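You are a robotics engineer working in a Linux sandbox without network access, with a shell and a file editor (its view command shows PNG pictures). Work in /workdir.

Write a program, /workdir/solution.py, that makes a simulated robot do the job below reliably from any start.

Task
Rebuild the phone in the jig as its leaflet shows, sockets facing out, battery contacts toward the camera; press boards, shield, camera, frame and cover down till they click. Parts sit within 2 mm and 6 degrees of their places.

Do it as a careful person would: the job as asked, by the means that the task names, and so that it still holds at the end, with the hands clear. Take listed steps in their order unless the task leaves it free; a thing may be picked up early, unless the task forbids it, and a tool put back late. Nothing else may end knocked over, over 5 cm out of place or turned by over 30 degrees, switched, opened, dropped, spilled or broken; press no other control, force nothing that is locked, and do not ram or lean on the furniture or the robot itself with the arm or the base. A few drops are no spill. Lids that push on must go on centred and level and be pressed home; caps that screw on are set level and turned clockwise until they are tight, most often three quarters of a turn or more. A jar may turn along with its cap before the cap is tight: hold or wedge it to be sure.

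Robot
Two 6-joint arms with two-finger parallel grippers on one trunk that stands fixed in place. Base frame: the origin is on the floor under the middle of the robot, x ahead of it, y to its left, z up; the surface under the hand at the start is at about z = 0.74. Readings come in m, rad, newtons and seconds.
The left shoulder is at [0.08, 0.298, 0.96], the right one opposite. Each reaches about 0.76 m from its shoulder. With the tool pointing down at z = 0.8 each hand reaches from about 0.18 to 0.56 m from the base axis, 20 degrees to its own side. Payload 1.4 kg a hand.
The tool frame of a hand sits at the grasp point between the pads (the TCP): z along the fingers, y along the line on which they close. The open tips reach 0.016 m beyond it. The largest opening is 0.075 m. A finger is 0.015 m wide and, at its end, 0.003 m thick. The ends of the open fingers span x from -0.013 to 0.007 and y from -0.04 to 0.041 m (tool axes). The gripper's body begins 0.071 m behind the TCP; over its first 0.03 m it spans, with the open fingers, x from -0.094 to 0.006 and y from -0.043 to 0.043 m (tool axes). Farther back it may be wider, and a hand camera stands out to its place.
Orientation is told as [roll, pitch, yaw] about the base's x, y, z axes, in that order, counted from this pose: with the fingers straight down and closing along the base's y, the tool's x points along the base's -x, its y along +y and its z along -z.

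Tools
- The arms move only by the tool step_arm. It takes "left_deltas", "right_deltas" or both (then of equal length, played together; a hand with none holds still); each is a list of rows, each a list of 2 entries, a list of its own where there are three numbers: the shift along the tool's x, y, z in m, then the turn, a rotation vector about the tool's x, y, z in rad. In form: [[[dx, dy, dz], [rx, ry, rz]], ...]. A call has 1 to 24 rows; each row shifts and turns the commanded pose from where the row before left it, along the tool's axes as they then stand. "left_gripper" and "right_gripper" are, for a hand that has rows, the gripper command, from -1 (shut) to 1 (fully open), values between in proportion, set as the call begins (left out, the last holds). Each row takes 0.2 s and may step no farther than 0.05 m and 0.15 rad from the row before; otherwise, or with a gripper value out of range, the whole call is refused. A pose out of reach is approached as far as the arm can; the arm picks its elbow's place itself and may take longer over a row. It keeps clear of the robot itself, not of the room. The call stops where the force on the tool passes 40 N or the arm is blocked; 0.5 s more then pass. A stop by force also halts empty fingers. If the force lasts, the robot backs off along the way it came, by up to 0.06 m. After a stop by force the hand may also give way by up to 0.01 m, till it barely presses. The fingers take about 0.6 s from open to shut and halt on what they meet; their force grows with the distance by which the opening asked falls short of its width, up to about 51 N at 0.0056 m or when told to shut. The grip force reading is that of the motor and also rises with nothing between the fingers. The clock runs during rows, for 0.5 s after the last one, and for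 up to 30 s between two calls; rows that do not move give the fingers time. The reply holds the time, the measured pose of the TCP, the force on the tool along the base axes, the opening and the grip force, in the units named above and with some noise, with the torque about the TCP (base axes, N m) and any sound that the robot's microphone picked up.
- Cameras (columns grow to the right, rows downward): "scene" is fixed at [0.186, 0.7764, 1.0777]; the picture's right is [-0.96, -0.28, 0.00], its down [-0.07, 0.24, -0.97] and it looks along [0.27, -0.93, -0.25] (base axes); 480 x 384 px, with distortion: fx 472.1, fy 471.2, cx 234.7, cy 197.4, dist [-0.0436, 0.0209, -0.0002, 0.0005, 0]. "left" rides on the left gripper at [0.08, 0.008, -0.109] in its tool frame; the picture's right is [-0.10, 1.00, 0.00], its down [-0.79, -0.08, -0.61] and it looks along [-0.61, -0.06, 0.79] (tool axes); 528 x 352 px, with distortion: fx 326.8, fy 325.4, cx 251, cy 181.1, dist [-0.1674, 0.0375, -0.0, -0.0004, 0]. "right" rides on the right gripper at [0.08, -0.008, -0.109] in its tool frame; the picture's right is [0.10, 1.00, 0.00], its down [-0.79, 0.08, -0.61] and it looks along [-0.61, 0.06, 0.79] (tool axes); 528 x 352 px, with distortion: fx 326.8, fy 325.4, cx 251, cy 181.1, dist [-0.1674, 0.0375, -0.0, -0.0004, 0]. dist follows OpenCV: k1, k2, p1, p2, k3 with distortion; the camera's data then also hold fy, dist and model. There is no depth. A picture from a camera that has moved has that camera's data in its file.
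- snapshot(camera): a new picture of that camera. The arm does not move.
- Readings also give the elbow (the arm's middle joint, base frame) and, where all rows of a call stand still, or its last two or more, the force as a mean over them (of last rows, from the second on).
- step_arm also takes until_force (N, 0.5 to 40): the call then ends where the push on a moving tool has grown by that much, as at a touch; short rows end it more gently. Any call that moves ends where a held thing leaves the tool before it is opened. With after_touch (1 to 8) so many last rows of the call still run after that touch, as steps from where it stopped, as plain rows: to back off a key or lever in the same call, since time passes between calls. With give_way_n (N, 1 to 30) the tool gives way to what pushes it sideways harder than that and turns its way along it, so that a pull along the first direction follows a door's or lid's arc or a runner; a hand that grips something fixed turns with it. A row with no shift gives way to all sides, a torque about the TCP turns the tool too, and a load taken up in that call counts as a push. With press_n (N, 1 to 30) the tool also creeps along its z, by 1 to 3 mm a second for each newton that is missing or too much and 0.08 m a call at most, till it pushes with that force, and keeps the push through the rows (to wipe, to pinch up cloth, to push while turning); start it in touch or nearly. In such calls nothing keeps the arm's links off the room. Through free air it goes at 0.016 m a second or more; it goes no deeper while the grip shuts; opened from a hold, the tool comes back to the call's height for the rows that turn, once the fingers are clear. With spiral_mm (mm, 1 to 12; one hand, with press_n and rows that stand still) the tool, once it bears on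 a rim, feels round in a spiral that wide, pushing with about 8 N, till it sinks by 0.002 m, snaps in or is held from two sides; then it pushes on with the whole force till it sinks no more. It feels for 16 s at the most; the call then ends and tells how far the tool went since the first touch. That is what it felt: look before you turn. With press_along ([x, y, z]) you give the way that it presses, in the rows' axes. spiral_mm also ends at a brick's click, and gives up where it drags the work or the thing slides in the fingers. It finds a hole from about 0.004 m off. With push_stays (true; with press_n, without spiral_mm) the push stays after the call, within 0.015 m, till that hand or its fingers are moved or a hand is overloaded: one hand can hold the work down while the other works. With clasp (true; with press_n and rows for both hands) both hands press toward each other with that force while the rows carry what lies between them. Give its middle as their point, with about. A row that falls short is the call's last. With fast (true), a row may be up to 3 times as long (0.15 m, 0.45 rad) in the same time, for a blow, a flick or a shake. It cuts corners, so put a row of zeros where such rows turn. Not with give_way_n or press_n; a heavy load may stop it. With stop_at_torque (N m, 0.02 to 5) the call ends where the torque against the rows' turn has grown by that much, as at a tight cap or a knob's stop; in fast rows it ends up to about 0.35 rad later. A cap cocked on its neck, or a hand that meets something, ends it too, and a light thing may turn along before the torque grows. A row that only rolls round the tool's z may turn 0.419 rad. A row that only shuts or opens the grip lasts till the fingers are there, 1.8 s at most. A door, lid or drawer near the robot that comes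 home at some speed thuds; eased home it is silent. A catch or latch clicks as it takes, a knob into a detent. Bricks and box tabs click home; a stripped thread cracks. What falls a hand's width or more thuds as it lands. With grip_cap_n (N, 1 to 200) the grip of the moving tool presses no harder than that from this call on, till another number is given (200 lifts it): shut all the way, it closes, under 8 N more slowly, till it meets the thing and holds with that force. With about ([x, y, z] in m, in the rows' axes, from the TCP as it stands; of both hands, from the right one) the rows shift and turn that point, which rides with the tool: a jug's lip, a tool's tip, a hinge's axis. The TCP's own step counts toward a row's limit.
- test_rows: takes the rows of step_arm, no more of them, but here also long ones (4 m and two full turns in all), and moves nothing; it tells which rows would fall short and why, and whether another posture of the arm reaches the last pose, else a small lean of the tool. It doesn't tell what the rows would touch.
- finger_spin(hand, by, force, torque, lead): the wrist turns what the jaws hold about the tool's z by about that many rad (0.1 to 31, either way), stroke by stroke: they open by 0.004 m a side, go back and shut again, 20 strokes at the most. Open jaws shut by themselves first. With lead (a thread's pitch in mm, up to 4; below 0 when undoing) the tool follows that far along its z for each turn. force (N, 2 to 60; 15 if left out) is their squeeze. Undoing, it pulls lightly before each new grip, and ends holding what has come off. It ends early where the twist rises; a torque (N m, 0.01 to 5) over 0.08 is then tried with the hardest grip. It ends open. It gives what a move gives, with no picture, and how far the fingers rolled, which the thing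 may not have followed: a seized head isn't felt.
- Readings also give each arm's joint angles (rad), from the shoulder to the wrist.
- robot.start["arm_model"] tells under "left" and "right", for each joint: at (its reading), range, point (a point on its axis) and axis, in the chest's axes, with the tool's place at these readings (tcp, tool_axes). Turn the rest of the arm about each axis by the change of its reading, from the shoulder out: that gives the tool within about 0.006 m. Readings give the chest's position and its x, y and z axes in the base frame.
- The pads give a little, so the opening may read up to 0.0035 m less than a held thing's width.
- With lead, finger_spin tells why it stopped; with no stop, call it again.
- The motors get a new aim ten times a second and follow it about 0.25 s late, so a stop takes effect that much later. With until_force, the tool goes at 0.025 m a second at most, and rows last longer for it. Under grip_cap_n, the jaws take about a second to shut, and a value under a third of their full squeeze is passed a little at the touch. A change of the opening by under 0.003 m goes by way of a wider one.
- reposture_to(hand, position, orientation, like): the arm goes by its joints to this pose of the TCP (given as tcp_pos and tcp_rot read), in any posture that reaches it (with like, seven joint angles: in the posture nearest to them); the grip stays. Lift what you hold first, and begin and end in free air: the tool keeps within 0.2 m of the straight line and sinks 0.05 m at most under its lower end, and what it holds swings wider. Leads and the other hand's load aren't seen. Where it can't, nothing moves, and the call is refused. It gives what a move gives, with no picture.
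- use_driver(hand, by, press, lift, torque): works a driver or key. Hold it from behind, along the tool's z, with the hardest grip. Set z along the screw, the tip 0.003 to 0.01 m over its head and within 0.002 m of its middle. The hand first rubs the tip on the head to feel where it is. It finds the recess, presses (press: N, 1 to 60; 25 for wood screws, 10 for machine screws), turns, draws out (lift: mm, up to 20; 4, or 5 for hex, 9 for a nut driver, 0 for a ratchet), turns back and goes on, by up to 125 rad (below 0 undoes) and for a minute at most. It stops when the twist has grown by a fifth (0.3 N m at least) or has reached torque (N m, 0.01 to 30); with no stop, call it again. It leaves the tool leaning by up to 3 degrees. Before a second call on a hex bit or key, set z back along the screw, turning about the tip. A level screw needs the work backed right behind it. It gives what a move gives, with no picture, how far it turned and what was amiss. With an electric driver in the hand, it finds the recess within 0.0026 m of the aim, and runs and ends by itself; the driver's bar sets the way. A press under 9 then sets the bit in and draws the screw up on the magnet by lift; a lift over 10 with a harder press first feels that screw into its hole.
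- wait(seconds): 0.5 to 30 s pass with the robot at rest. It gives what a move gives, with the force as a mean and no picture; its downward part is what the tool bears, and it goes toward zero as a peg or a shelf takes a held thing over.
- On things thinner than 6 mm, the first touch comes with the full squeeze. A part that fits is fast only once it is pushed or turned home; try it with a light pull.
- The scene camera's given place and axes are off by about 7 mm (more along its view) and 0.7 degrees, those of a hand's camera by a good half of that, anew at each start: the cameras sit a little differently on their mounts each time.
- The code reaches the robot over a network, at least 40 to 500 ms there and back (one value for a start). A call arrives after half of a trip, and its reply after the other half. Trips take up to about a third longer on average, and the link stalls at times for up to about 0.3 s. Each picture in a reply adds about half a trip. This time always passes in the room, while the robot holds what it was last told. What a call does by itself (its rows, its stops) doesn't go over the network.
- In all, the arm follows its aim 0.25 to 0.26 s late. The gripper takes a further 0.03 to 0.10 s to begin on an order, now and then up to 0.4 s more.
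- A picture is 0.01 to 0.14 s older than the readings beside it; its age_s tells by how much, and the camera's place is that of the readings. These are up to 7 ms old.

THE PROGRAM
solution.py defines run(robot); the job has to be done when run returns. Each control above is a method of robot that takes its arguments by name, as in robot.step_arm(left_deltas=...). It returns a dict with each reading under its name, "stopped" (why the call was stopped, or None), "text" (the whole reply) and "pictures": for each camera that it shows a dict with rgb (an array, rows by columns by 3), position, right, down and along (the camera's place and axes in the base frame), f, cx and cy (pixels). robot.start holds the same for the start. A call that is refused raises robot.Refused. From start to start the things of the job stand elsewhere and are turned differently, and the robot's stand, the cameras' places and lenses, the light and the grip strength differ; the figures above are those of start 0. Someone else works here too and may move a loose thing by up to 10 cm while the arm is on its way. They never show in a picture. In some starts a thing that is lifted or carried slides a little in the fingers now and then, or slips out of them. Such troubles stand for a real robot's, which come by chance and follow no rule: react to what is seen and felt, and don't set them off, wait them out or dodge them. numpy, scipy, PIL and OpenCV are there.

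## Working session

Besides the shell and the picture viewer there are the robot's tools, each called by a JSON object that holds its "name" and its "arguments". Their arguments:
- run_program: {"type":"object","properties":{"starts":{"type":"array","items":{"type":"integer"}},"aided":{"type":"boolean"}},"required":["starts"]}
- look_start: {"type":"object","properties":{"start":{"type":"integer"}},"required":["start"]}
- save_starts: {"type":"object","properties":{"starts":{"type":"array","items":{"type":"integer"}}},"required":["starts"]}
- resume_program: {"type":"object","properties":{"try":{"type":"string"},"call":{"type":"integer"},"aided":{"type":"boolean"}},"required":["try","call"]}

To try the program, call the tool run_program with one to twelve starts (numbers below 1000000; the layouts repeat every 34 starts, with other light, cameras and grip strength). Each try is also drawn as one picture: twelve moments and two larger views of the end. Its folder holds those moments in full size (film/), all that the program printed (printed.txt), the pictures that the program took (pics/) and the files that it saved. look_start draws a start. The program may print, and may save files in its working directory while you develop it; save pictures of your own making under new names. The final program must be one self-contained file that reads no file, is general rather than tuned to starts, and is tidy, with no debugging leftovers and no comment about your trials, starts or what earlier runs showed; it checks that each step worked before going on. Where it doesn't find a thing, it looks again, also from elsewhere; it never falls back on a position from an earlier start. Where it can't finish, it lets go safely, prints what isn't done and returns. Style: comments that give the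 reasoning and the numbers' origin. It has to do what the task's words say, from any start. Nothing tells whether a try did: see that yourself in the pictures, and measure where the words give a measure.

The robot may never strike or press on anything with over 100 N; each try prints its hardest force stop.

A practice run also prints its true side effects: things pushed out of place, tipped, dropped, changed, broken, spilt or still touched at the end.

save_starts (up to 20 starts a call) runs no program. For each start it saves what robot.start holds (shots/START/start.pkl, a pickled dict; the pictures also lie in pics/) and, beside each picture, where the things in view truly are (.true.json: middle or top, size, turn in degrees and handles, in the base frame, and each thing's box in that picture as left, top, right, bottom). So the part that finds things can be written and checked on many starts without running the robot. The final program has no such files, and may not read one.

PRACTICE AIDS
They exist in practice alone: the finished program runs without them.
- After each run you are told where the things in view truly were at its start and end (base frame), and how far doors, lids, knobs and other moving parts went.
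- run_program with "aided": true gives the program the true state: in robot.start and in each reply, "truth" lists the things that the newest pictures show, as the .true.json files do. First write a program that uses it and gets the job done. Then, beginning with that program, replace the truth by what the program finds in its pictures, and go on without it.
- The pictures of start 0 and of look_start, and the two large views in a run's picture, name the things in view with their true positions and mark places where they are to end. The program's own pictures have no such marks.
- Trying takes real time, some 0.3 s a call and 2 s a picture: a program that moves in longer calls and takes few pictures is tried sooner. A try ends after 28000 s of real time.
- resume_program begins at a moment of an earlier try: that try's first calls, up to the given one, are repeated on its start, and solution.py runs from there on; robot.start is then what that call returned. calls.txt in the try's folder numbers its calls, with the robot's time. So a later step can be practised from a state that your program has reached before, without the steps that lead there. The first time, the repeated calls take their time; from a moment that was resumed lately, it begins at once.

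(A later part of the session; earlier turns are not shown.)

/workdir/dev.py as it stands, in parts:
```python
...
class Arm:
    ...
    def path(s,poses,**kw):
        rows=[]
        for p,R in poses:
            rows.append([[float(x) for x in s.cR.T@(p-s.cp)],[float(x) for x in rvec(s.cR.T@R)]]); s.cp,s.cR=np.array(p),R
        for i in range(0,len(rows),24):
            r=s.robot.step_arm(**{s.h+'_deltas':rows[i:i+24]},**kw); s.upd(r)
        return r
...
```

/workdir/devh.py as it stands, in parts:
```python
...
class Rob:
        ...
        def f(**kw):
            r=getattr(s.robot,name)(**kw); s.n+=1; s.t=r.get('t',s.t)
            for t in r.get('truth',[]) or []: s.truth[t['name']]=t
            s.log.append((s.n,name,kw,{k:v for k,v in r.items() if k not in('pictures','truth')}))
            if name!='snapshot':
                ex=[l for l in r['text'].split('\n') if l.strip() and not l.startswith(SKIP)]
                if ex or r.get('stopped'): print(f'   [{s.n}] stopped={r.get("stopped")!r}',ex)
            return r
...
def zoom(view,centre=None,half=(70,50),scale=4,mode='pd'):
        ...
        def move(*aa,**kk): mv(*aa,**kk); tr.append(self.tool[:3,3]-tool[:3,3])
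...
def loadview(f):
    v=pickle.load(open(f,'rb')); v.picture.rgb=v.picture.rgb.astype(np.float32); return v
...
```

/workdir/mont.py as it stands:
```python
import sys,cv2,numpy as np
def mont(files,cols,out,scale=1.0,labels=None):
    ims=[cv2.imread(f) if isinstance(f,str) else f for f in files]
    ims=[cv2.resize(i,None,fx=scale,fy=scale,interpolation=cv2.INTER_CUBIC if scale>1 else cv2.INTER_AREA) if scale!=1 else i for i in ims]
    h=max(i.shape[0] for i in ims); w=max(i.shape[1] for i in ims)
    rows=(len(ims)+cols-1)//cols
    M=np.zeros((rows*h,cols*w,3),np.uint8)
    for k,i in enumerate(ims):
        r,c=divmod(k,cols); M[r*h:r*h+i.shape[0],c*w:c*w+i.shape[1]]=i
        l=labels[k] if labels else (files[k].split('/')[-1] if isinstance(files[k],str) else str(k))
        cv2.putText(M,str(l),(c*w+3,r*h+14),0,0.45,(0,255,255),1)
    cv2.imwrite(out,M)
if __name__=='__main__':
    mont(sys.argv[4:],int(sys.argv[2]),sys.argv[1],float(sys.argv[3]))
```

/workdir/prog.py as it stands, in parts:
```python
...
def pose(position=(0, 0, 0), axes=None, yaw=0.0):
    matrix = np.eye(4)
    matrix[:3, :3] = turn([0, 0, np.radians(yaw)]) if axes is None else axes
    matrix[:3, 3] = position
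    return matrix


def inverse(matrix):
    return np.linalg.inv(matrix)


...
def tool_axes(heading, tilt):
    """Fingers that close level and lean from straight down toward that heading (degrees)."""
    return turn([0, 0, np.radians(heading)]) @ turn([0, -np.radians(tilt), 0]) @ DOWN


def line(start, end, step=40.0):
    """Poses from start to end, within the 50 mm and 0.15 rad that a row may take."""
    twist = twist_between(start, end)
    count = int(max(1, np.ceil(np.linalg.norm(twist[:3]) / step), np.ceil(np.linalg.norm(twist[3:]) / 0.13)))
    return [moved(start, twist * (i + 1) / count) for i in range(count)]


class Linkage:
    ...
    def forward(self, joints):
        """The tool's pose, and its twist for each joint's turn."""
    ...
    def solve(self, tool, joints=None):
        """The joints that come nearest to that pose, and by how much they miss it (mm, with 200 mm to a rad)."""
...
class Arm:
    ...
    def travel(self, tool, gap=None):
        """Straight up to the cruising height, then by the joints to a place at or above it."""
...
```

```bash
cd /workdir; grep  "creep\|^ look\|^hover\|^landed\|=====\|^hand" runs/017_start0/printed.txt | awk '/look/{ $0=substr($0,1,95)} {print}' | sed -n '1,22p;30,50p' | cut -c1-330; grep -A3 "CHECKPOINT [34]h" runs/017_start0/printed.txt | cut -c1-300
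```

```text
===== logic board 3 4.5
 look[5] l white q0.77 d [ 2.4  0.7 -3.   0.2  0.1 -0. ] sd [5.2 4.8 3.7] whi0.81 log0.71 shi0.
  creep[11] True (0.3 -0.2 5.0) (-2.3 0.2 -1.5) (-1.5 -0.2 -2.1) (-1.3 0.5 -2.1) (1.2 0.3 0.4) F [-2.   0.4  0.5]
 look[12] l white q0.73 d [ 0.4 -0.4  0.1 -0.1 -0.2  0. ] sd [1.  0.9 0.9] whi0.72 log0.70 shi0
  creep[16] True (1.8 -0.4 3.5) (1.6 -0.4 2.5) (0.9 -0.6 1.1) (-0.2 0.3 -0.1) F [0.8 0.4 0.7]
  creep[20] True (-1.0 0.2 1.3) (-1.4 0.8 0.5) (-1.7 0.2 -1.1) (0.8 0.2 -0.4) F [-5.9  0.   0.6]
 look[21] l white q0.72 d [ 0.8  0.4 -0.  -0.1  0.  -0. ] sd [0.3 0.3 0.3] whi0.69 log0.67 shi0
hand vs plan [-1.25  0.91 -0.42 -0.1  -0.04 -0.08]
  creep[27] True (2.0 -0.2 -0.4) (2.0 -0.3 -0.5) (1.8 0.1 -0.7) (1.6 -0.3 -0.5) (1.5 -0.1 -0.4) (0.8 -0.6 -0.4) F [ 3.5 -0.1  0. ]
 look[28] l white q0.70 d [-0.2  1.2 -0.3 -0.   0.1  0. ] sd [0.4 0.3 0.4] whi0.69 log0.64 shi0
hand vs plan [-1.09  0.54 -0.85  0.6   0.31 -0.1 ]
  creep[44] False (0.5 0.2 -0.7) (-1.6 0.5 -1.0) (-3.8 0.2 -1.0) (-4.9 1.1 -1.1) (-0.6 -0.1 2.0) (0.1 0.3 1.9) (0.4 -0.3 1.7) (3.4 -0.4 1.7) (3.2 -0.7 1.3) (3.4 -0.2 1.4) (2.9 0.3 1.2) (2.9 -0.7 1.1) (2.8 -0.4 1.2) (2.5 -1.1 1.2) (2.6 -0.4 1.3) (2.4 -0.5 1.0) F [ 3.1 -0.5  2.5]
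 look[45] l white q0.69 d [ 0.2  0.9  0.7 -0.  -0.1  0.1] sd [0.3 0.3 0.3] whi0.68 log0.61 shi0
hand vs plan [-3.56  5.83  0.83  1.32 -1.99  0.1 ]
  creep[61] False (3.4 0.8 1.7) (1.4 0.1 1.7) (1.2 0.1 1.5) (0.5 -0.3 1.5) (0.3 -0.3 1.4) (-7.6 0.8 -1.9) (-9.3 1.2 -1.9) (-8.5 1.3 -2.2) (-4.6 0.2 -1.7) (1.2 -0.3 -1.2) (1.9 -0.2 -1.3) (1.9 -0.2 -1.1) (1.9 -0.1 -0.9) (1.6 0.1 -0.6) (1.4 -0.1 -0.6) (1.3 -0.2 -0.6) F [0.8 0.2 1.7]
 look[62] l white q0.67 d [ 0.1 -0.   0.1  0.   0.1  0.1] sd [0.4 0.5 0.5] whi0.63 log0.61 shi0
hand vs plan [-0.84  1.64 -0.74  0.51  0.33 -0.28]
 look[64] l white q0.67 d [-0.2 -0.9 -0.   0.1  0.  -0.1] sd [0.3 0.3 0.3] whi0.63 log0.60 shi0
 look[66] l white q0.73 d [ 0.3  0.9 -0.6 -0.2  0.1  0.1] sd [0.6 0.6 0.6] whi0.71 shi0.82 cam0
 look[68] l jig q0.79 d [-0.4  2.  -4.9  0.9  0.1  0.1] sd [3.8 3.3 2.8] jig0.77 cha0.79 fin0.6
  creep[72] True (0.5 0.6 3.9) (0.7 0.1 2.9) (-0.9 0.8 0.1) F [-2.1  2.3  0.1]
 look[73] l jig q0.68 d [-0.   0.5  0.   0.1  0.1  0. ] sd [0.7 0.7 0.7] jig0.81 cha0.64 fin0.6
 look[90] l jig q0.62 d [-0.  -0.2 -0.4  0.   0.  -0. ] sd [0.3 0.3 0.3] jig0.82 cha0.57 fin0.6
 look[92] l jig q0.64 d [-0.3 -0.8 -0.  -0.1  0.1 -0.1] sd [0.3 0.3 0.3] jig0.83 cha0.59 log0.6
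 look[94] l jig q0.69 d [-0.9 -0.8 -1.7  0.1  0.2 -0. ] sd [0.5 0.4 0.4] jig0.74 cha0.63 log0.7
===== shield 94 102.2
 look[96] l white q0.65 d [-1.   0.1 -1.2  0.1 -0.2 -0.1] sd [1.3 1.3 1.3] whi0.66 shi0.61 fin0
  creep[99] True (0.9 -0.2 5.1) (-0.1 -0.1 0.8) F [-0.3 -0.1  0.1]
 look[100] l white q0.70 d [ 0.9 -0.3  0.6  0.2  0.1 -0. ] sd [0.7 0.7 0.7] whi0.66 shi0.80 cam
  creep[102] True (0.3 0.6 2.5) (0.3 0.0 0.7) F [-0.3  0.2  1. ]
  creep[118] False (-0.4 -0.1 1.8) (-0.8 0.1 0.6) (-0.8 0.6 0.2) (-1.3 0.0 -0.8) (1.6 -0.6 -0.1) (-0.8 0.1 -1.1) (-0.8 0.1 -1.1) (-0.6 -0.4 -0.8) (-0.0 0.4 -0.7) (-0.2 0.1 -0.7) (-0.2 0.1 -0.7) (-0.9 0.1 -0.8) (-0.9 -0.3 -0.7) (-0.8 -0.1 -0.8) (1.0 -0.5 0.5) (1.2 -0.1 0.6) F [-1.9  0.3 -0.7]
 look[119] l white q0.65 d [-0.1 -0.2 -0.8 -0.1  0.  -0. ] sd [0.3 0.3 0.3] whi0.63 shi0.61 cam
hand vs plan [-0.42  0.94 -0.06  0.11 -0.05 -0.09]
 look[121] l white q0.66 d [ 0.   0.2 -0.2 -0.   0.  -0. ] sd [0.3 0.3 0.3] whi0.64 shi0.60 cam
 look[123] l white q0.65 d [-0.3  0.4 -0.3 -0.  -0.1 -0. ] sd [0.4 0.4 0.4] whi0.65 fin0.63 shi
 look[125] l jig q0.62 d [ 0.9  0.7  1.4 -0.1 -0.1 -0.1] sd [0.5 0.5 0.5] jig0.74 cha0.52 log0.
  creep[128] True (-1.5 1.0 1.7) (-0.1 -0.2 -0.7) F [-3.7  3.3 -0.5]
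 look[129] l jig q0.60 d [0.2 0.3 0.5 0.  0.1 0.1] sd [0.4 0.4 0.4] jig0.79 cha0.54 log0.64 fin
  creep[139] True (1.9 -0.8 4.1) (-1.6 1.2 -2.0) (-1.9 0.9 -0.8) (1.5 0.3 1.1) (1.5 -1.0 1.6) (-0.8 1.0 -2.7) (-1.1 0.5 -2.6) (-0.7 0.8 -1.8) (-0.9 0.8 -2.0) (-0.2 0.4 -0.1) F [-4.8  1.8  0.2]
 look[140] l jig q0.59 d [-0.6 -0.3 -0.1 -0.   0.  -0. ] sd [0.3 0.3 0.3] jig0.81 cha0.54 log0.
hover [ 0.97  0.48  4.65 -5.22  4.35  0.12] entry [ 1.    1.6   1.48 -5.24  4.16  0.  ]
  creep[148] True (0.8 -0.3 3.4) (1.7 -2.0 3.8) (0.4 -3.0 1.6) (-0.5 -0.3 1.3) (-0.6 0.2 0.5) (-0.6 0.1 0.6) (0.6 -0.8 0.7) (-0.6 -0.2 0.0) F [-6.2  4.7  0.7]
 look[149] l jig q0.59 d [-0.4 -1.3  0.3 -0.1 -0.  -0.1] sd [0.3 0.3 0.3] jig0.80 cha0.54 log0.
CHECKPOINT 3h call 310 t=336.8 real=439
  creep[315] True (-2.5 -0.1 1.6) (-0.4 -1.5 2.6) (0.6 -2.5 2.3) (0.7 -0.5 1.3) (-0.2 -0.1 -0.0) F [-1.7  1.4  0.2]
 look[316] l jig q0.61 d [-0.6 -1.2 -0.  -0.1  0.1 -0.1] sd [0.3 0.3 0.3] jig0.82 cha0.58 log0.49 shi0.80 cam0.65 fin0.62 buz0.62
landed [ 2.18  0.87  2.14  7.92 -8.24 -0.21] [-1.7  1.4  0.2]
--
CHECKPOINT 4h call 379 t=407.4 real=511
  creep[391] False (0.3 0.7 2.1) (0.3 -0.4 1.4) (1.3 -0.9 1.4) (1.0 -0.8 0.2) (0.6 -1.1 -0.0) (0.9 -0.7 0.3) (1.0 -0.6 0.2) (0.7 -0.7 0.1) (0.8 -0.9 0.3) (0.9 -0.5 0.3) (0.6 -0.7 0.1) (0.7 -0.6 0.3) F [ 1.2 -0.2  0.7]
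 look[392] l jig q0.61 d [-0.  -0.4 -0.4  0.  -0.   0. ] sd [0.3 0.3 0.3] jig0.30 cha0.60 log0.67 shi0.80 cam0.58 buz0.56 fin0.58 ear0.47
landed [  2.29   2.35   1.9    6.76 -10.28  -0.03] [ 1.2 -0.2  0.7]
```

```bash
cd /workdir; python3 - <<'EOF'
from devh import *
from mont import mont
import glob
fs=sorted(glob.glob('runs/017_start0/z/*.pkl')); ns=[int(f[-7:-4]) for f in fs]
sel=[n for n in ns if 140<n<180][-9:]+[n for n in ns if 255<n<273][-5:]+[n for n in ns if 322<n<331]+[n for n in ns if 398<n<407]
ims=[]
for n in sel:
    v=loadview(f'runs/017_start0/z/{n:03d}.pkl')
    ims.append(zoom(v,half=(50,38),scale=3,mode='p'))
mont(ims,5,'v/a.png',labels=sel)
EOF
```

```text
(no output)
```

View /workdir/v/a.png

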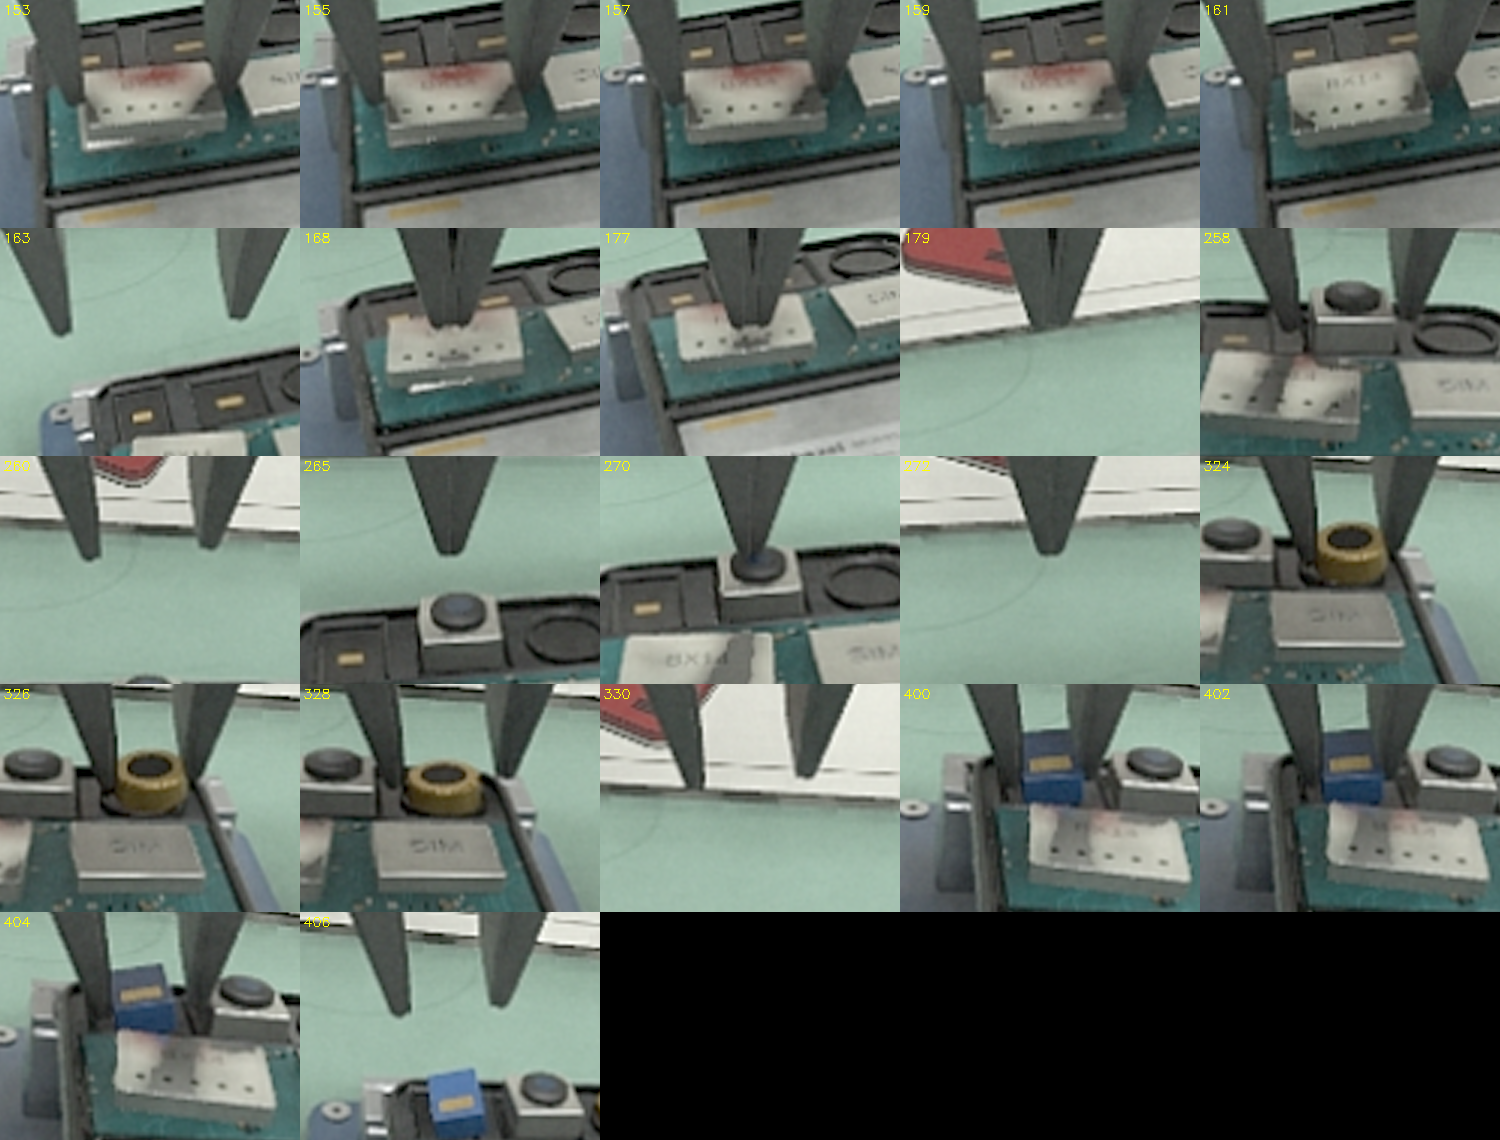

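```bash
cd /workdir; cat > exp4.py <<'EOF'
from devh import *
def run(robot):
    R=Rob(robot); L=Arm(R,'left'); Rr=Arm(R,'right'); Rr.travel(pose([230,-400,930],tool_axes(0,0)))
    T=pose([530,60,850],tool_axes(0,32)); L.travel(T); L.move(line(L.command,T)); K=L.linkage
    q=lambda: K.solve(L.tool,L.joints)[0]
    def at(dq): return K.forward(q()+dq)[0]@inverse(K.forward(q())[0])@L.tool
    for j,As in ((0,(4,6,8,10,13)),(1,(16,20,24,28,33)),(2,(8,11,14,17,21)),(3,(8,11,14,18,23)),(4,(10,14,18,22,27))):
        for A in As:
            out=[]
            for s in (1,1,1,-1,-1,-1):
                q0=q(); t0=L.tool; e=np.eye(6)[j]*s*A*1e-3; z=at(0*e)
                L.move([z,at(e),z]); d=(q()-q0)*1000; out.append('%5.1f(%3.1f)'%(d[j],np.linalg.norm(L.tool[:3,3]-t0[:3,3])))
            print(j,A,' '.join(out))
EOF
cat > solution.py <<'EOF'
import sys; sys.path.insert(0,'/workdir')
from exp4 import run
EOF
```

```text
(no output)
```

{"name": "run_program", "arguments": {"starts": [0,7], "aided": true}}

```text
start 0: the program ran to its end; ended at 201 s after 153 calls; force stops 0; side effects: none; picture: runs/018_start0/film.png
truly, at the start (base frame, m): blue earphone socket middle [0.48, 0.293, 0.756], turned -121.0 degrees; round gold buzzer motor middle [0.431, 0.211, 0.756], turned -121.0 degrees; black ringer speaker middle [0.4, 0.25, 0.756], turned -121.0 degrees; slim black battery middle [0.437, -0.091, 0.757], turned -30.0 degrees; teal logic board middle [0.521, 0.257, 0.756], turned -121.0 degrees; silver shield cover middle [0.494, 0.18, 0.753], turned -121.0 degrees; square camera module middle [0.455, 0.252, 0.758], turned -121.0 degrees; green port board middle [0.433, 0.305, 0.756], turned -121.0 degrees; white middle frame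 middle [0.549, -0.102, 0.755], turned -120.0 degrees; red back cover middle [0.502, -0.181, 0.755], turned -120.0 degrees; white parts board middle [0.463, 0.238, 0.747], turned -121.0 degrees; cracked display middle [0.453, 0.453, 0.756], turned -90.0 degrees; black spares board middle [0.453, 0.453, 0.747], turned -90.0 degrees; grey parts board middle [0.503, -0.129, 0.749], turned -120.0 degrees; stripped grey chassis middle [0.523, 0.048, 0.767], turned -90.0 degrees; red scrap tray middle [0.578, 0.438, 0.75], turned -90.0 degrees
truly, at the end (base frame, m): blue earphone socket middle [0.48, 0.293, 0.756], turned -121.0 degrees; round gold buzzer motor middle [0.431, 0.211, 0.756], turned -121.0 degrees; black ringer speaker middle [0.4, 0.25, 0.756], turned -121.0 degrees; slim black battery middle [0.437, -0.091, 0.757], turned -30.0 degrees; teal logic board middle [0.521, 0.257, 0.756], turned -121.0 degrees; silver shield cover middle [0.494, 0.18, 0.753], turned -121.0 degrees; square camera module middle [0.455, 0.252, 0.758], turned -121.0 degrees; green port board middle [0.433, 0.305, 0.756], turned -121.0 degrees; white middle frame middle [0.549, -0.102, 0.755], turned -120.0 degrees; red back cover middle [0.502, -0.181, 0.755], turned -120.0 degrees; stripped grey chassis middle [0.523, 0.048, 0.767], turned -90.0 degrees; white parts board middle [0.463, 0.238, 0.747], turned -121.0 degrees; grey parts board middle [0.503, -0.129, 0.749], turned -120.0 degrees; phone rebuild leaflet middle [0.782, -0.071, 0.873], turned -96.0 degrees; red scrap tray middle [0.578, 0.438, 0.75], turned -90.0 degrees; cracked display middle [0.453, 0.453, 0.756], turned -90.0 degrees
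0 4  -3.0(1.7)  -0.6(0.3)  -0.2(0.1)   0.8(0.3)   2.4(1.3)  -1.4(0.8)
0 6   0.0(0.0)   0.2(0.1)  -1.7(0.9)  -0.4(0.2)   2.1(1.1)  -0.9(0.4)
0 8  -1.2(0.8)   0.2(0.2)   0.0(0.1)   0.3(0.1)  -0.9(0.5)   1.2(1.0)
0 10  -2.1(1.4)   0.4(0.3)   0.8(0.3)  -1.5(0.7)  -1.4(0.9)  -1.7(0.9)
0 13  -1.4(0.4)   1.7(0.5)  -0.2(0.2)  -1.0(0.6)  -0.8(0.7)  -1.7(0.7)
1 16   1.9(1.3)   1.6(1.1)  -0.2(1.3)   1.0(0.2)   0.1(1.0)   0.1(0.9)
1 20   1.6(2.0)   0.5(0.7)   1.5(1.0)   2.0(0.5)  -1.2(2.2)   0.4(0.8)
1 24   3.5(1.6)   6.8(2.2)   1.6(1.5)  -1.8(2.0)   1.0(0.6)  -0.9(0.9)
1 28   9.3(3.4)   4.6(2.8)   2.7(1.2)  -2.8(2.4)  -3.1(2.1)  -1.3(1.4)
1 33  10.5(3.6)   4.7(2.7)   5.4(2.6)  -3.4(0.9)   0.4(0.9)  -1.6(1.0)
2 8   0.9(1.6)   1.4(1.0)   0.8(0.4)  -9.6(3.6) -16.9(6.2)  -2.6(0.9)
2 11  -7.6(0.9)   0.5(1.2)   0.5(0.7)  -3.5(1.3)  -0.7(0.3)  -1.9(0.3)
2 14   4.2(1.8)  -2.4(0.7)  -1.7(0.9)  -3.7(1.2)  -5.1(1.7)  -2.8(0.9)
2 17  -3.1(0.9)   0.3(0.7)  -8.6(3.2)  -9.2(2.7) -11.0(3.0) -10.8(3.8)
2 21   6.1(2.6)  -3.7(1.4)  -0.2(1.6) -12.9(5.9)  -8.8(3.9)  -7.7(2.4)
3 8   1.9(0.8)  -3.1(0.6)  -3.3(1.0)   4.8(0.8)   0.1(2.0)   0.4(0.2)
3 11   3.2(1.9)   2.9(2.3)   4.4(2.1)  -5.1(1.1)   3.7(0.5)  -1.8(0.7)
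3 14  11.7(1.7)   6.0(1.2)   9.5(1.9)  -2.9(0.5)   5.6(0.4)  -2.8(0.4)
3 18  13.7(3.1)   2.2(0.5)   7.4(1.2)  -3.9(1.6)  -1.7(2.5)  -1.0(1.1)
3 23   3.4(1.9)   9.3(2.6)  -0.3(2.5)  -0.7(1.0)   4.2(2.0)   3.7(2.0)
4 10   2.2(0.1)  -0.1(1.0)  -0.2(0.3)  -3.9(0.9)  -5.1(1.2)  -4.4(0.9)
4 14   4.7(0.5)   3.8(0.8)   6.7(0.7)   0.0(0.2)  -4.6(0.1)  -5.2(1.2)
4 18   5.4(2.2)   5.0(2.9)   2.2(2.2)  -6.1(0.7)  -3.1(1.2)  -4.4(0.5)
4 22   5.5(1.3)   1.1(0.6)   4.1(0.8)  -2.9(1.4)  -5.3(0.5)  -0.1(1.1)
4 27   4.3(0.9)   4.8(2.3)   4.9(0.6)  -7.1(1.9)  -5.8(1.0)  -7.0(0.8)

start 7: the program ran to its end; ended at 207 s after 153 calls; force stops 0; side effects: none; picture: runs/018_start7/film.png
truly, at the start (base frame, m): blue earphone socket middle [0.509, 0.185, 0.756], turned -87.0 degrees; round gold buzzer motor middle [0.514, 0.089, 0.756], turned -87.0 degrees; black ringer speaker middle [0.467, 0.105, 0.756], turned -87.0 degrees; slim black battery middle [0.395, -0.159, 0.757], turned -19.0 degrees; teal logic board middle [0.563, 0.177, 0.756], turned -87.0 degrees; silver shield cover middle [0.584, 0.098, 0.753], turned -87.0 degrees; square camera module middle [0.512, 0.137, 0.758], turned -87.0 degrees; green port board middle [0.464, 0.168, 0.756], turned -87.0 degrees; white middle frame middle [0.507, -0.15, 0.755], turned -109.0 degrees; red back cover middle [0.475, -0.236, 0.755], turned -109.0 degrees; cracked display middle [0.453, 0.403, 0.756], turned -90.0 degrees; white key mat middle [0.484, 0.538, 0.778], turned -90.0 degrees; grey parts board middle [0.466, -0.184, 0.749], turned -109.0 degrees; black spares board middle [0.453, 0.403, 0.747], turned -90.0 degrees; stripped grey chassis middle [0.523, -0.002, 0.767], turned -90.0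 degrees; orange front cover middle [0.508, 0.538, 0.776], turned -90.0 degrees
truly, at the end (base frame, m): blue earphone socket middle [0.509, 0.185, 0.756], turned -87.0 degrees; round gold buzzer motor middle [0.514, 0.089, 0.756], turned -87.0 degrees; black ringer speaker middle [0.467, 0.105, 0.756], turned -87.0 degrees; slim black battery middle [0.395, -0.159, 0.757], turned -19.0 degrees; teal logic board middle [0.563, 0.177, 0.756], turned -87.0 degrees; silver shield cover middle [0.584, 0.098, 0.753], turned -87.0 degrees; square camera module middle [0.512, 0.137, 0.758], turned -87.0 degrees; green port board middle [0.464, 0.168, 0.756], turned -87.0 degrees; white middle frame middle [0.507, -0.15, 0.755], turned -109.0 degrees; red back cover middle [0.475, -0.236, 0.755], turned -109.0 degrees; stripped grey chassis middle [0.523, -0.002, 0.767], turned -90.0 degrees; white parts board middle [0.526, 0.129, 0.747], turned -87.0 degrees; phone rebuild leaflet middle [0.765, 0.022, 0.873], turned -85.0 degrees; grey parts board middle [0.466, -0.184, 0.749], turned -109.0 degrees; red scrap tray middle [0.578, 0.388, 0.75], turned -90.0 degrees; cracked display middle [0.453, 0.403, 0.756], turned -90.0 degrees
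0 4  -2.8(1.5)  -0.4(0.2)  -1.8(0.9)   2.8(1.4)   0.9(0.4)  -0.0(0.1)
0 6   0.1(0.4)  -1.8(0.9)   0.8(0.5)   0.6(0.2)  -0.6(0.1)   0.4(0.2)
0 8   0.6(0.4)   0.5(0.4)   0.2(0.2)  -1.7(0.9)  -1.1(0.7)   1.2(0.7)
0 10  -0.7(0.4)   1.7(0.9)  -0.6(0.5)  -1.9(1.0)   2.1(1.2)   0.9(0.4)
0 13   0.6(0.3)  -0.1(0.1)   4.2(2.2)  -0.5(0.2)  -0.2(0.1)  -0.0(0.0)
1 16  -0.3(0.4)   0.8(0.8)   1.0(1.2)   0.3(0.4)  -1.6(0.5)   1.6(1.2)
1 20  -0.9(0.4)   3.4(1.0)   2.0(1.6)   1.4(0.3)  -1.1(0.8)   0.9(2.5)
1 24  -0.4(0.2)   1.6(0.7)   1.0(1.1)   0.2(0.6)   0.3(0.9)  -0.6(1.2)
1 28   1.0(0.9)   1.2(2.3)   0.3(1.4)  -5.3(4.5)   0.1(2.5)  -1.1(1.2)
1 33   6.8(2.9)   5.4(3.9)   7.7(3.8)  -5.1(3.1)  -1.0(0.3)   0.8(1.0)
2 8  -1.9(1.1)  -0.4(0.6)   1.2(0.6)   0.5(1.7)   0.4(0.2)  -0.1(0.8)
2 11  -1.4(0.4)   1.7(0.8)   1.5(0.5)  -2.0(0.8)  -3.3(1.1)  -4.8(2.8)
2 14   0.3(1.4)   4.1(0.8)   2.1(1.5) -11.8(4.0)   3.3(1.1)  -7.3(2.0)
2 17   1.3(1.6)   4.7(1.1)   1.0(0.2) -10.3(2.9)  -9.7(4.3)   1.5(1.5)
2 21   5.9(2.2)   0.9(0.5)   7.0(3.3) -13.7(4.2)  -8.3(3.3)  -3.6(2.1)
3 8  -1.6(0.4)   0.8(0.1)   0.1(0.6)  -6.1(1.8)   2.6(0.8)  -0.1(1.0)
3 11   0.0(0.5)   3.7(1.1)   1.2(0.6)  -2.5(1.1)  -6.6(1.2)  -4.0(1.0)
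3 14   1.2(0.1)  -0.7(0.6)   2.1(0.9)  -2.4(1.1)  -5.9(0.9)  -4.1(1.2)
3 18   6.0(0.5)   7.1(1.3)   3.6(0.8)  -5.9(0.7)  -1.5(2.2)  -0.2(1.0)
3 23   0.1(0.7)  -0.7(0.7)   7.3(1.6)   3.7(0.9)   0.2(1.3) -10.0(2.4)
4 10   2.4(0.2)   3.2(0.0)   0.9(0.7)  -5.5(0.8)  -1.8(0.5)  -1.7(1.3)
4 14   2.6(0.6)   2.2(0.5)   2.8(0.3)  -4.7(0.5)  -3.4(0.9)  -5.2(0.5)
4 18   3.3(0.3)   1.7(0.4)   3.7(0.1)  -2.7(0.5)  -3.1(1.0)  -2.0(0.7)
4 22   5.9(1.5)   3.1(0.8)   6.8(0.5)  -4.2(1.0)  -2.4(0.8)  -2.8(0.9)
4 27   6.7(0.6)   8.7(1.7)   4.6(1.3)  -5.7(0.3)  -8.2(1.2)  -5.6(1.2)
```

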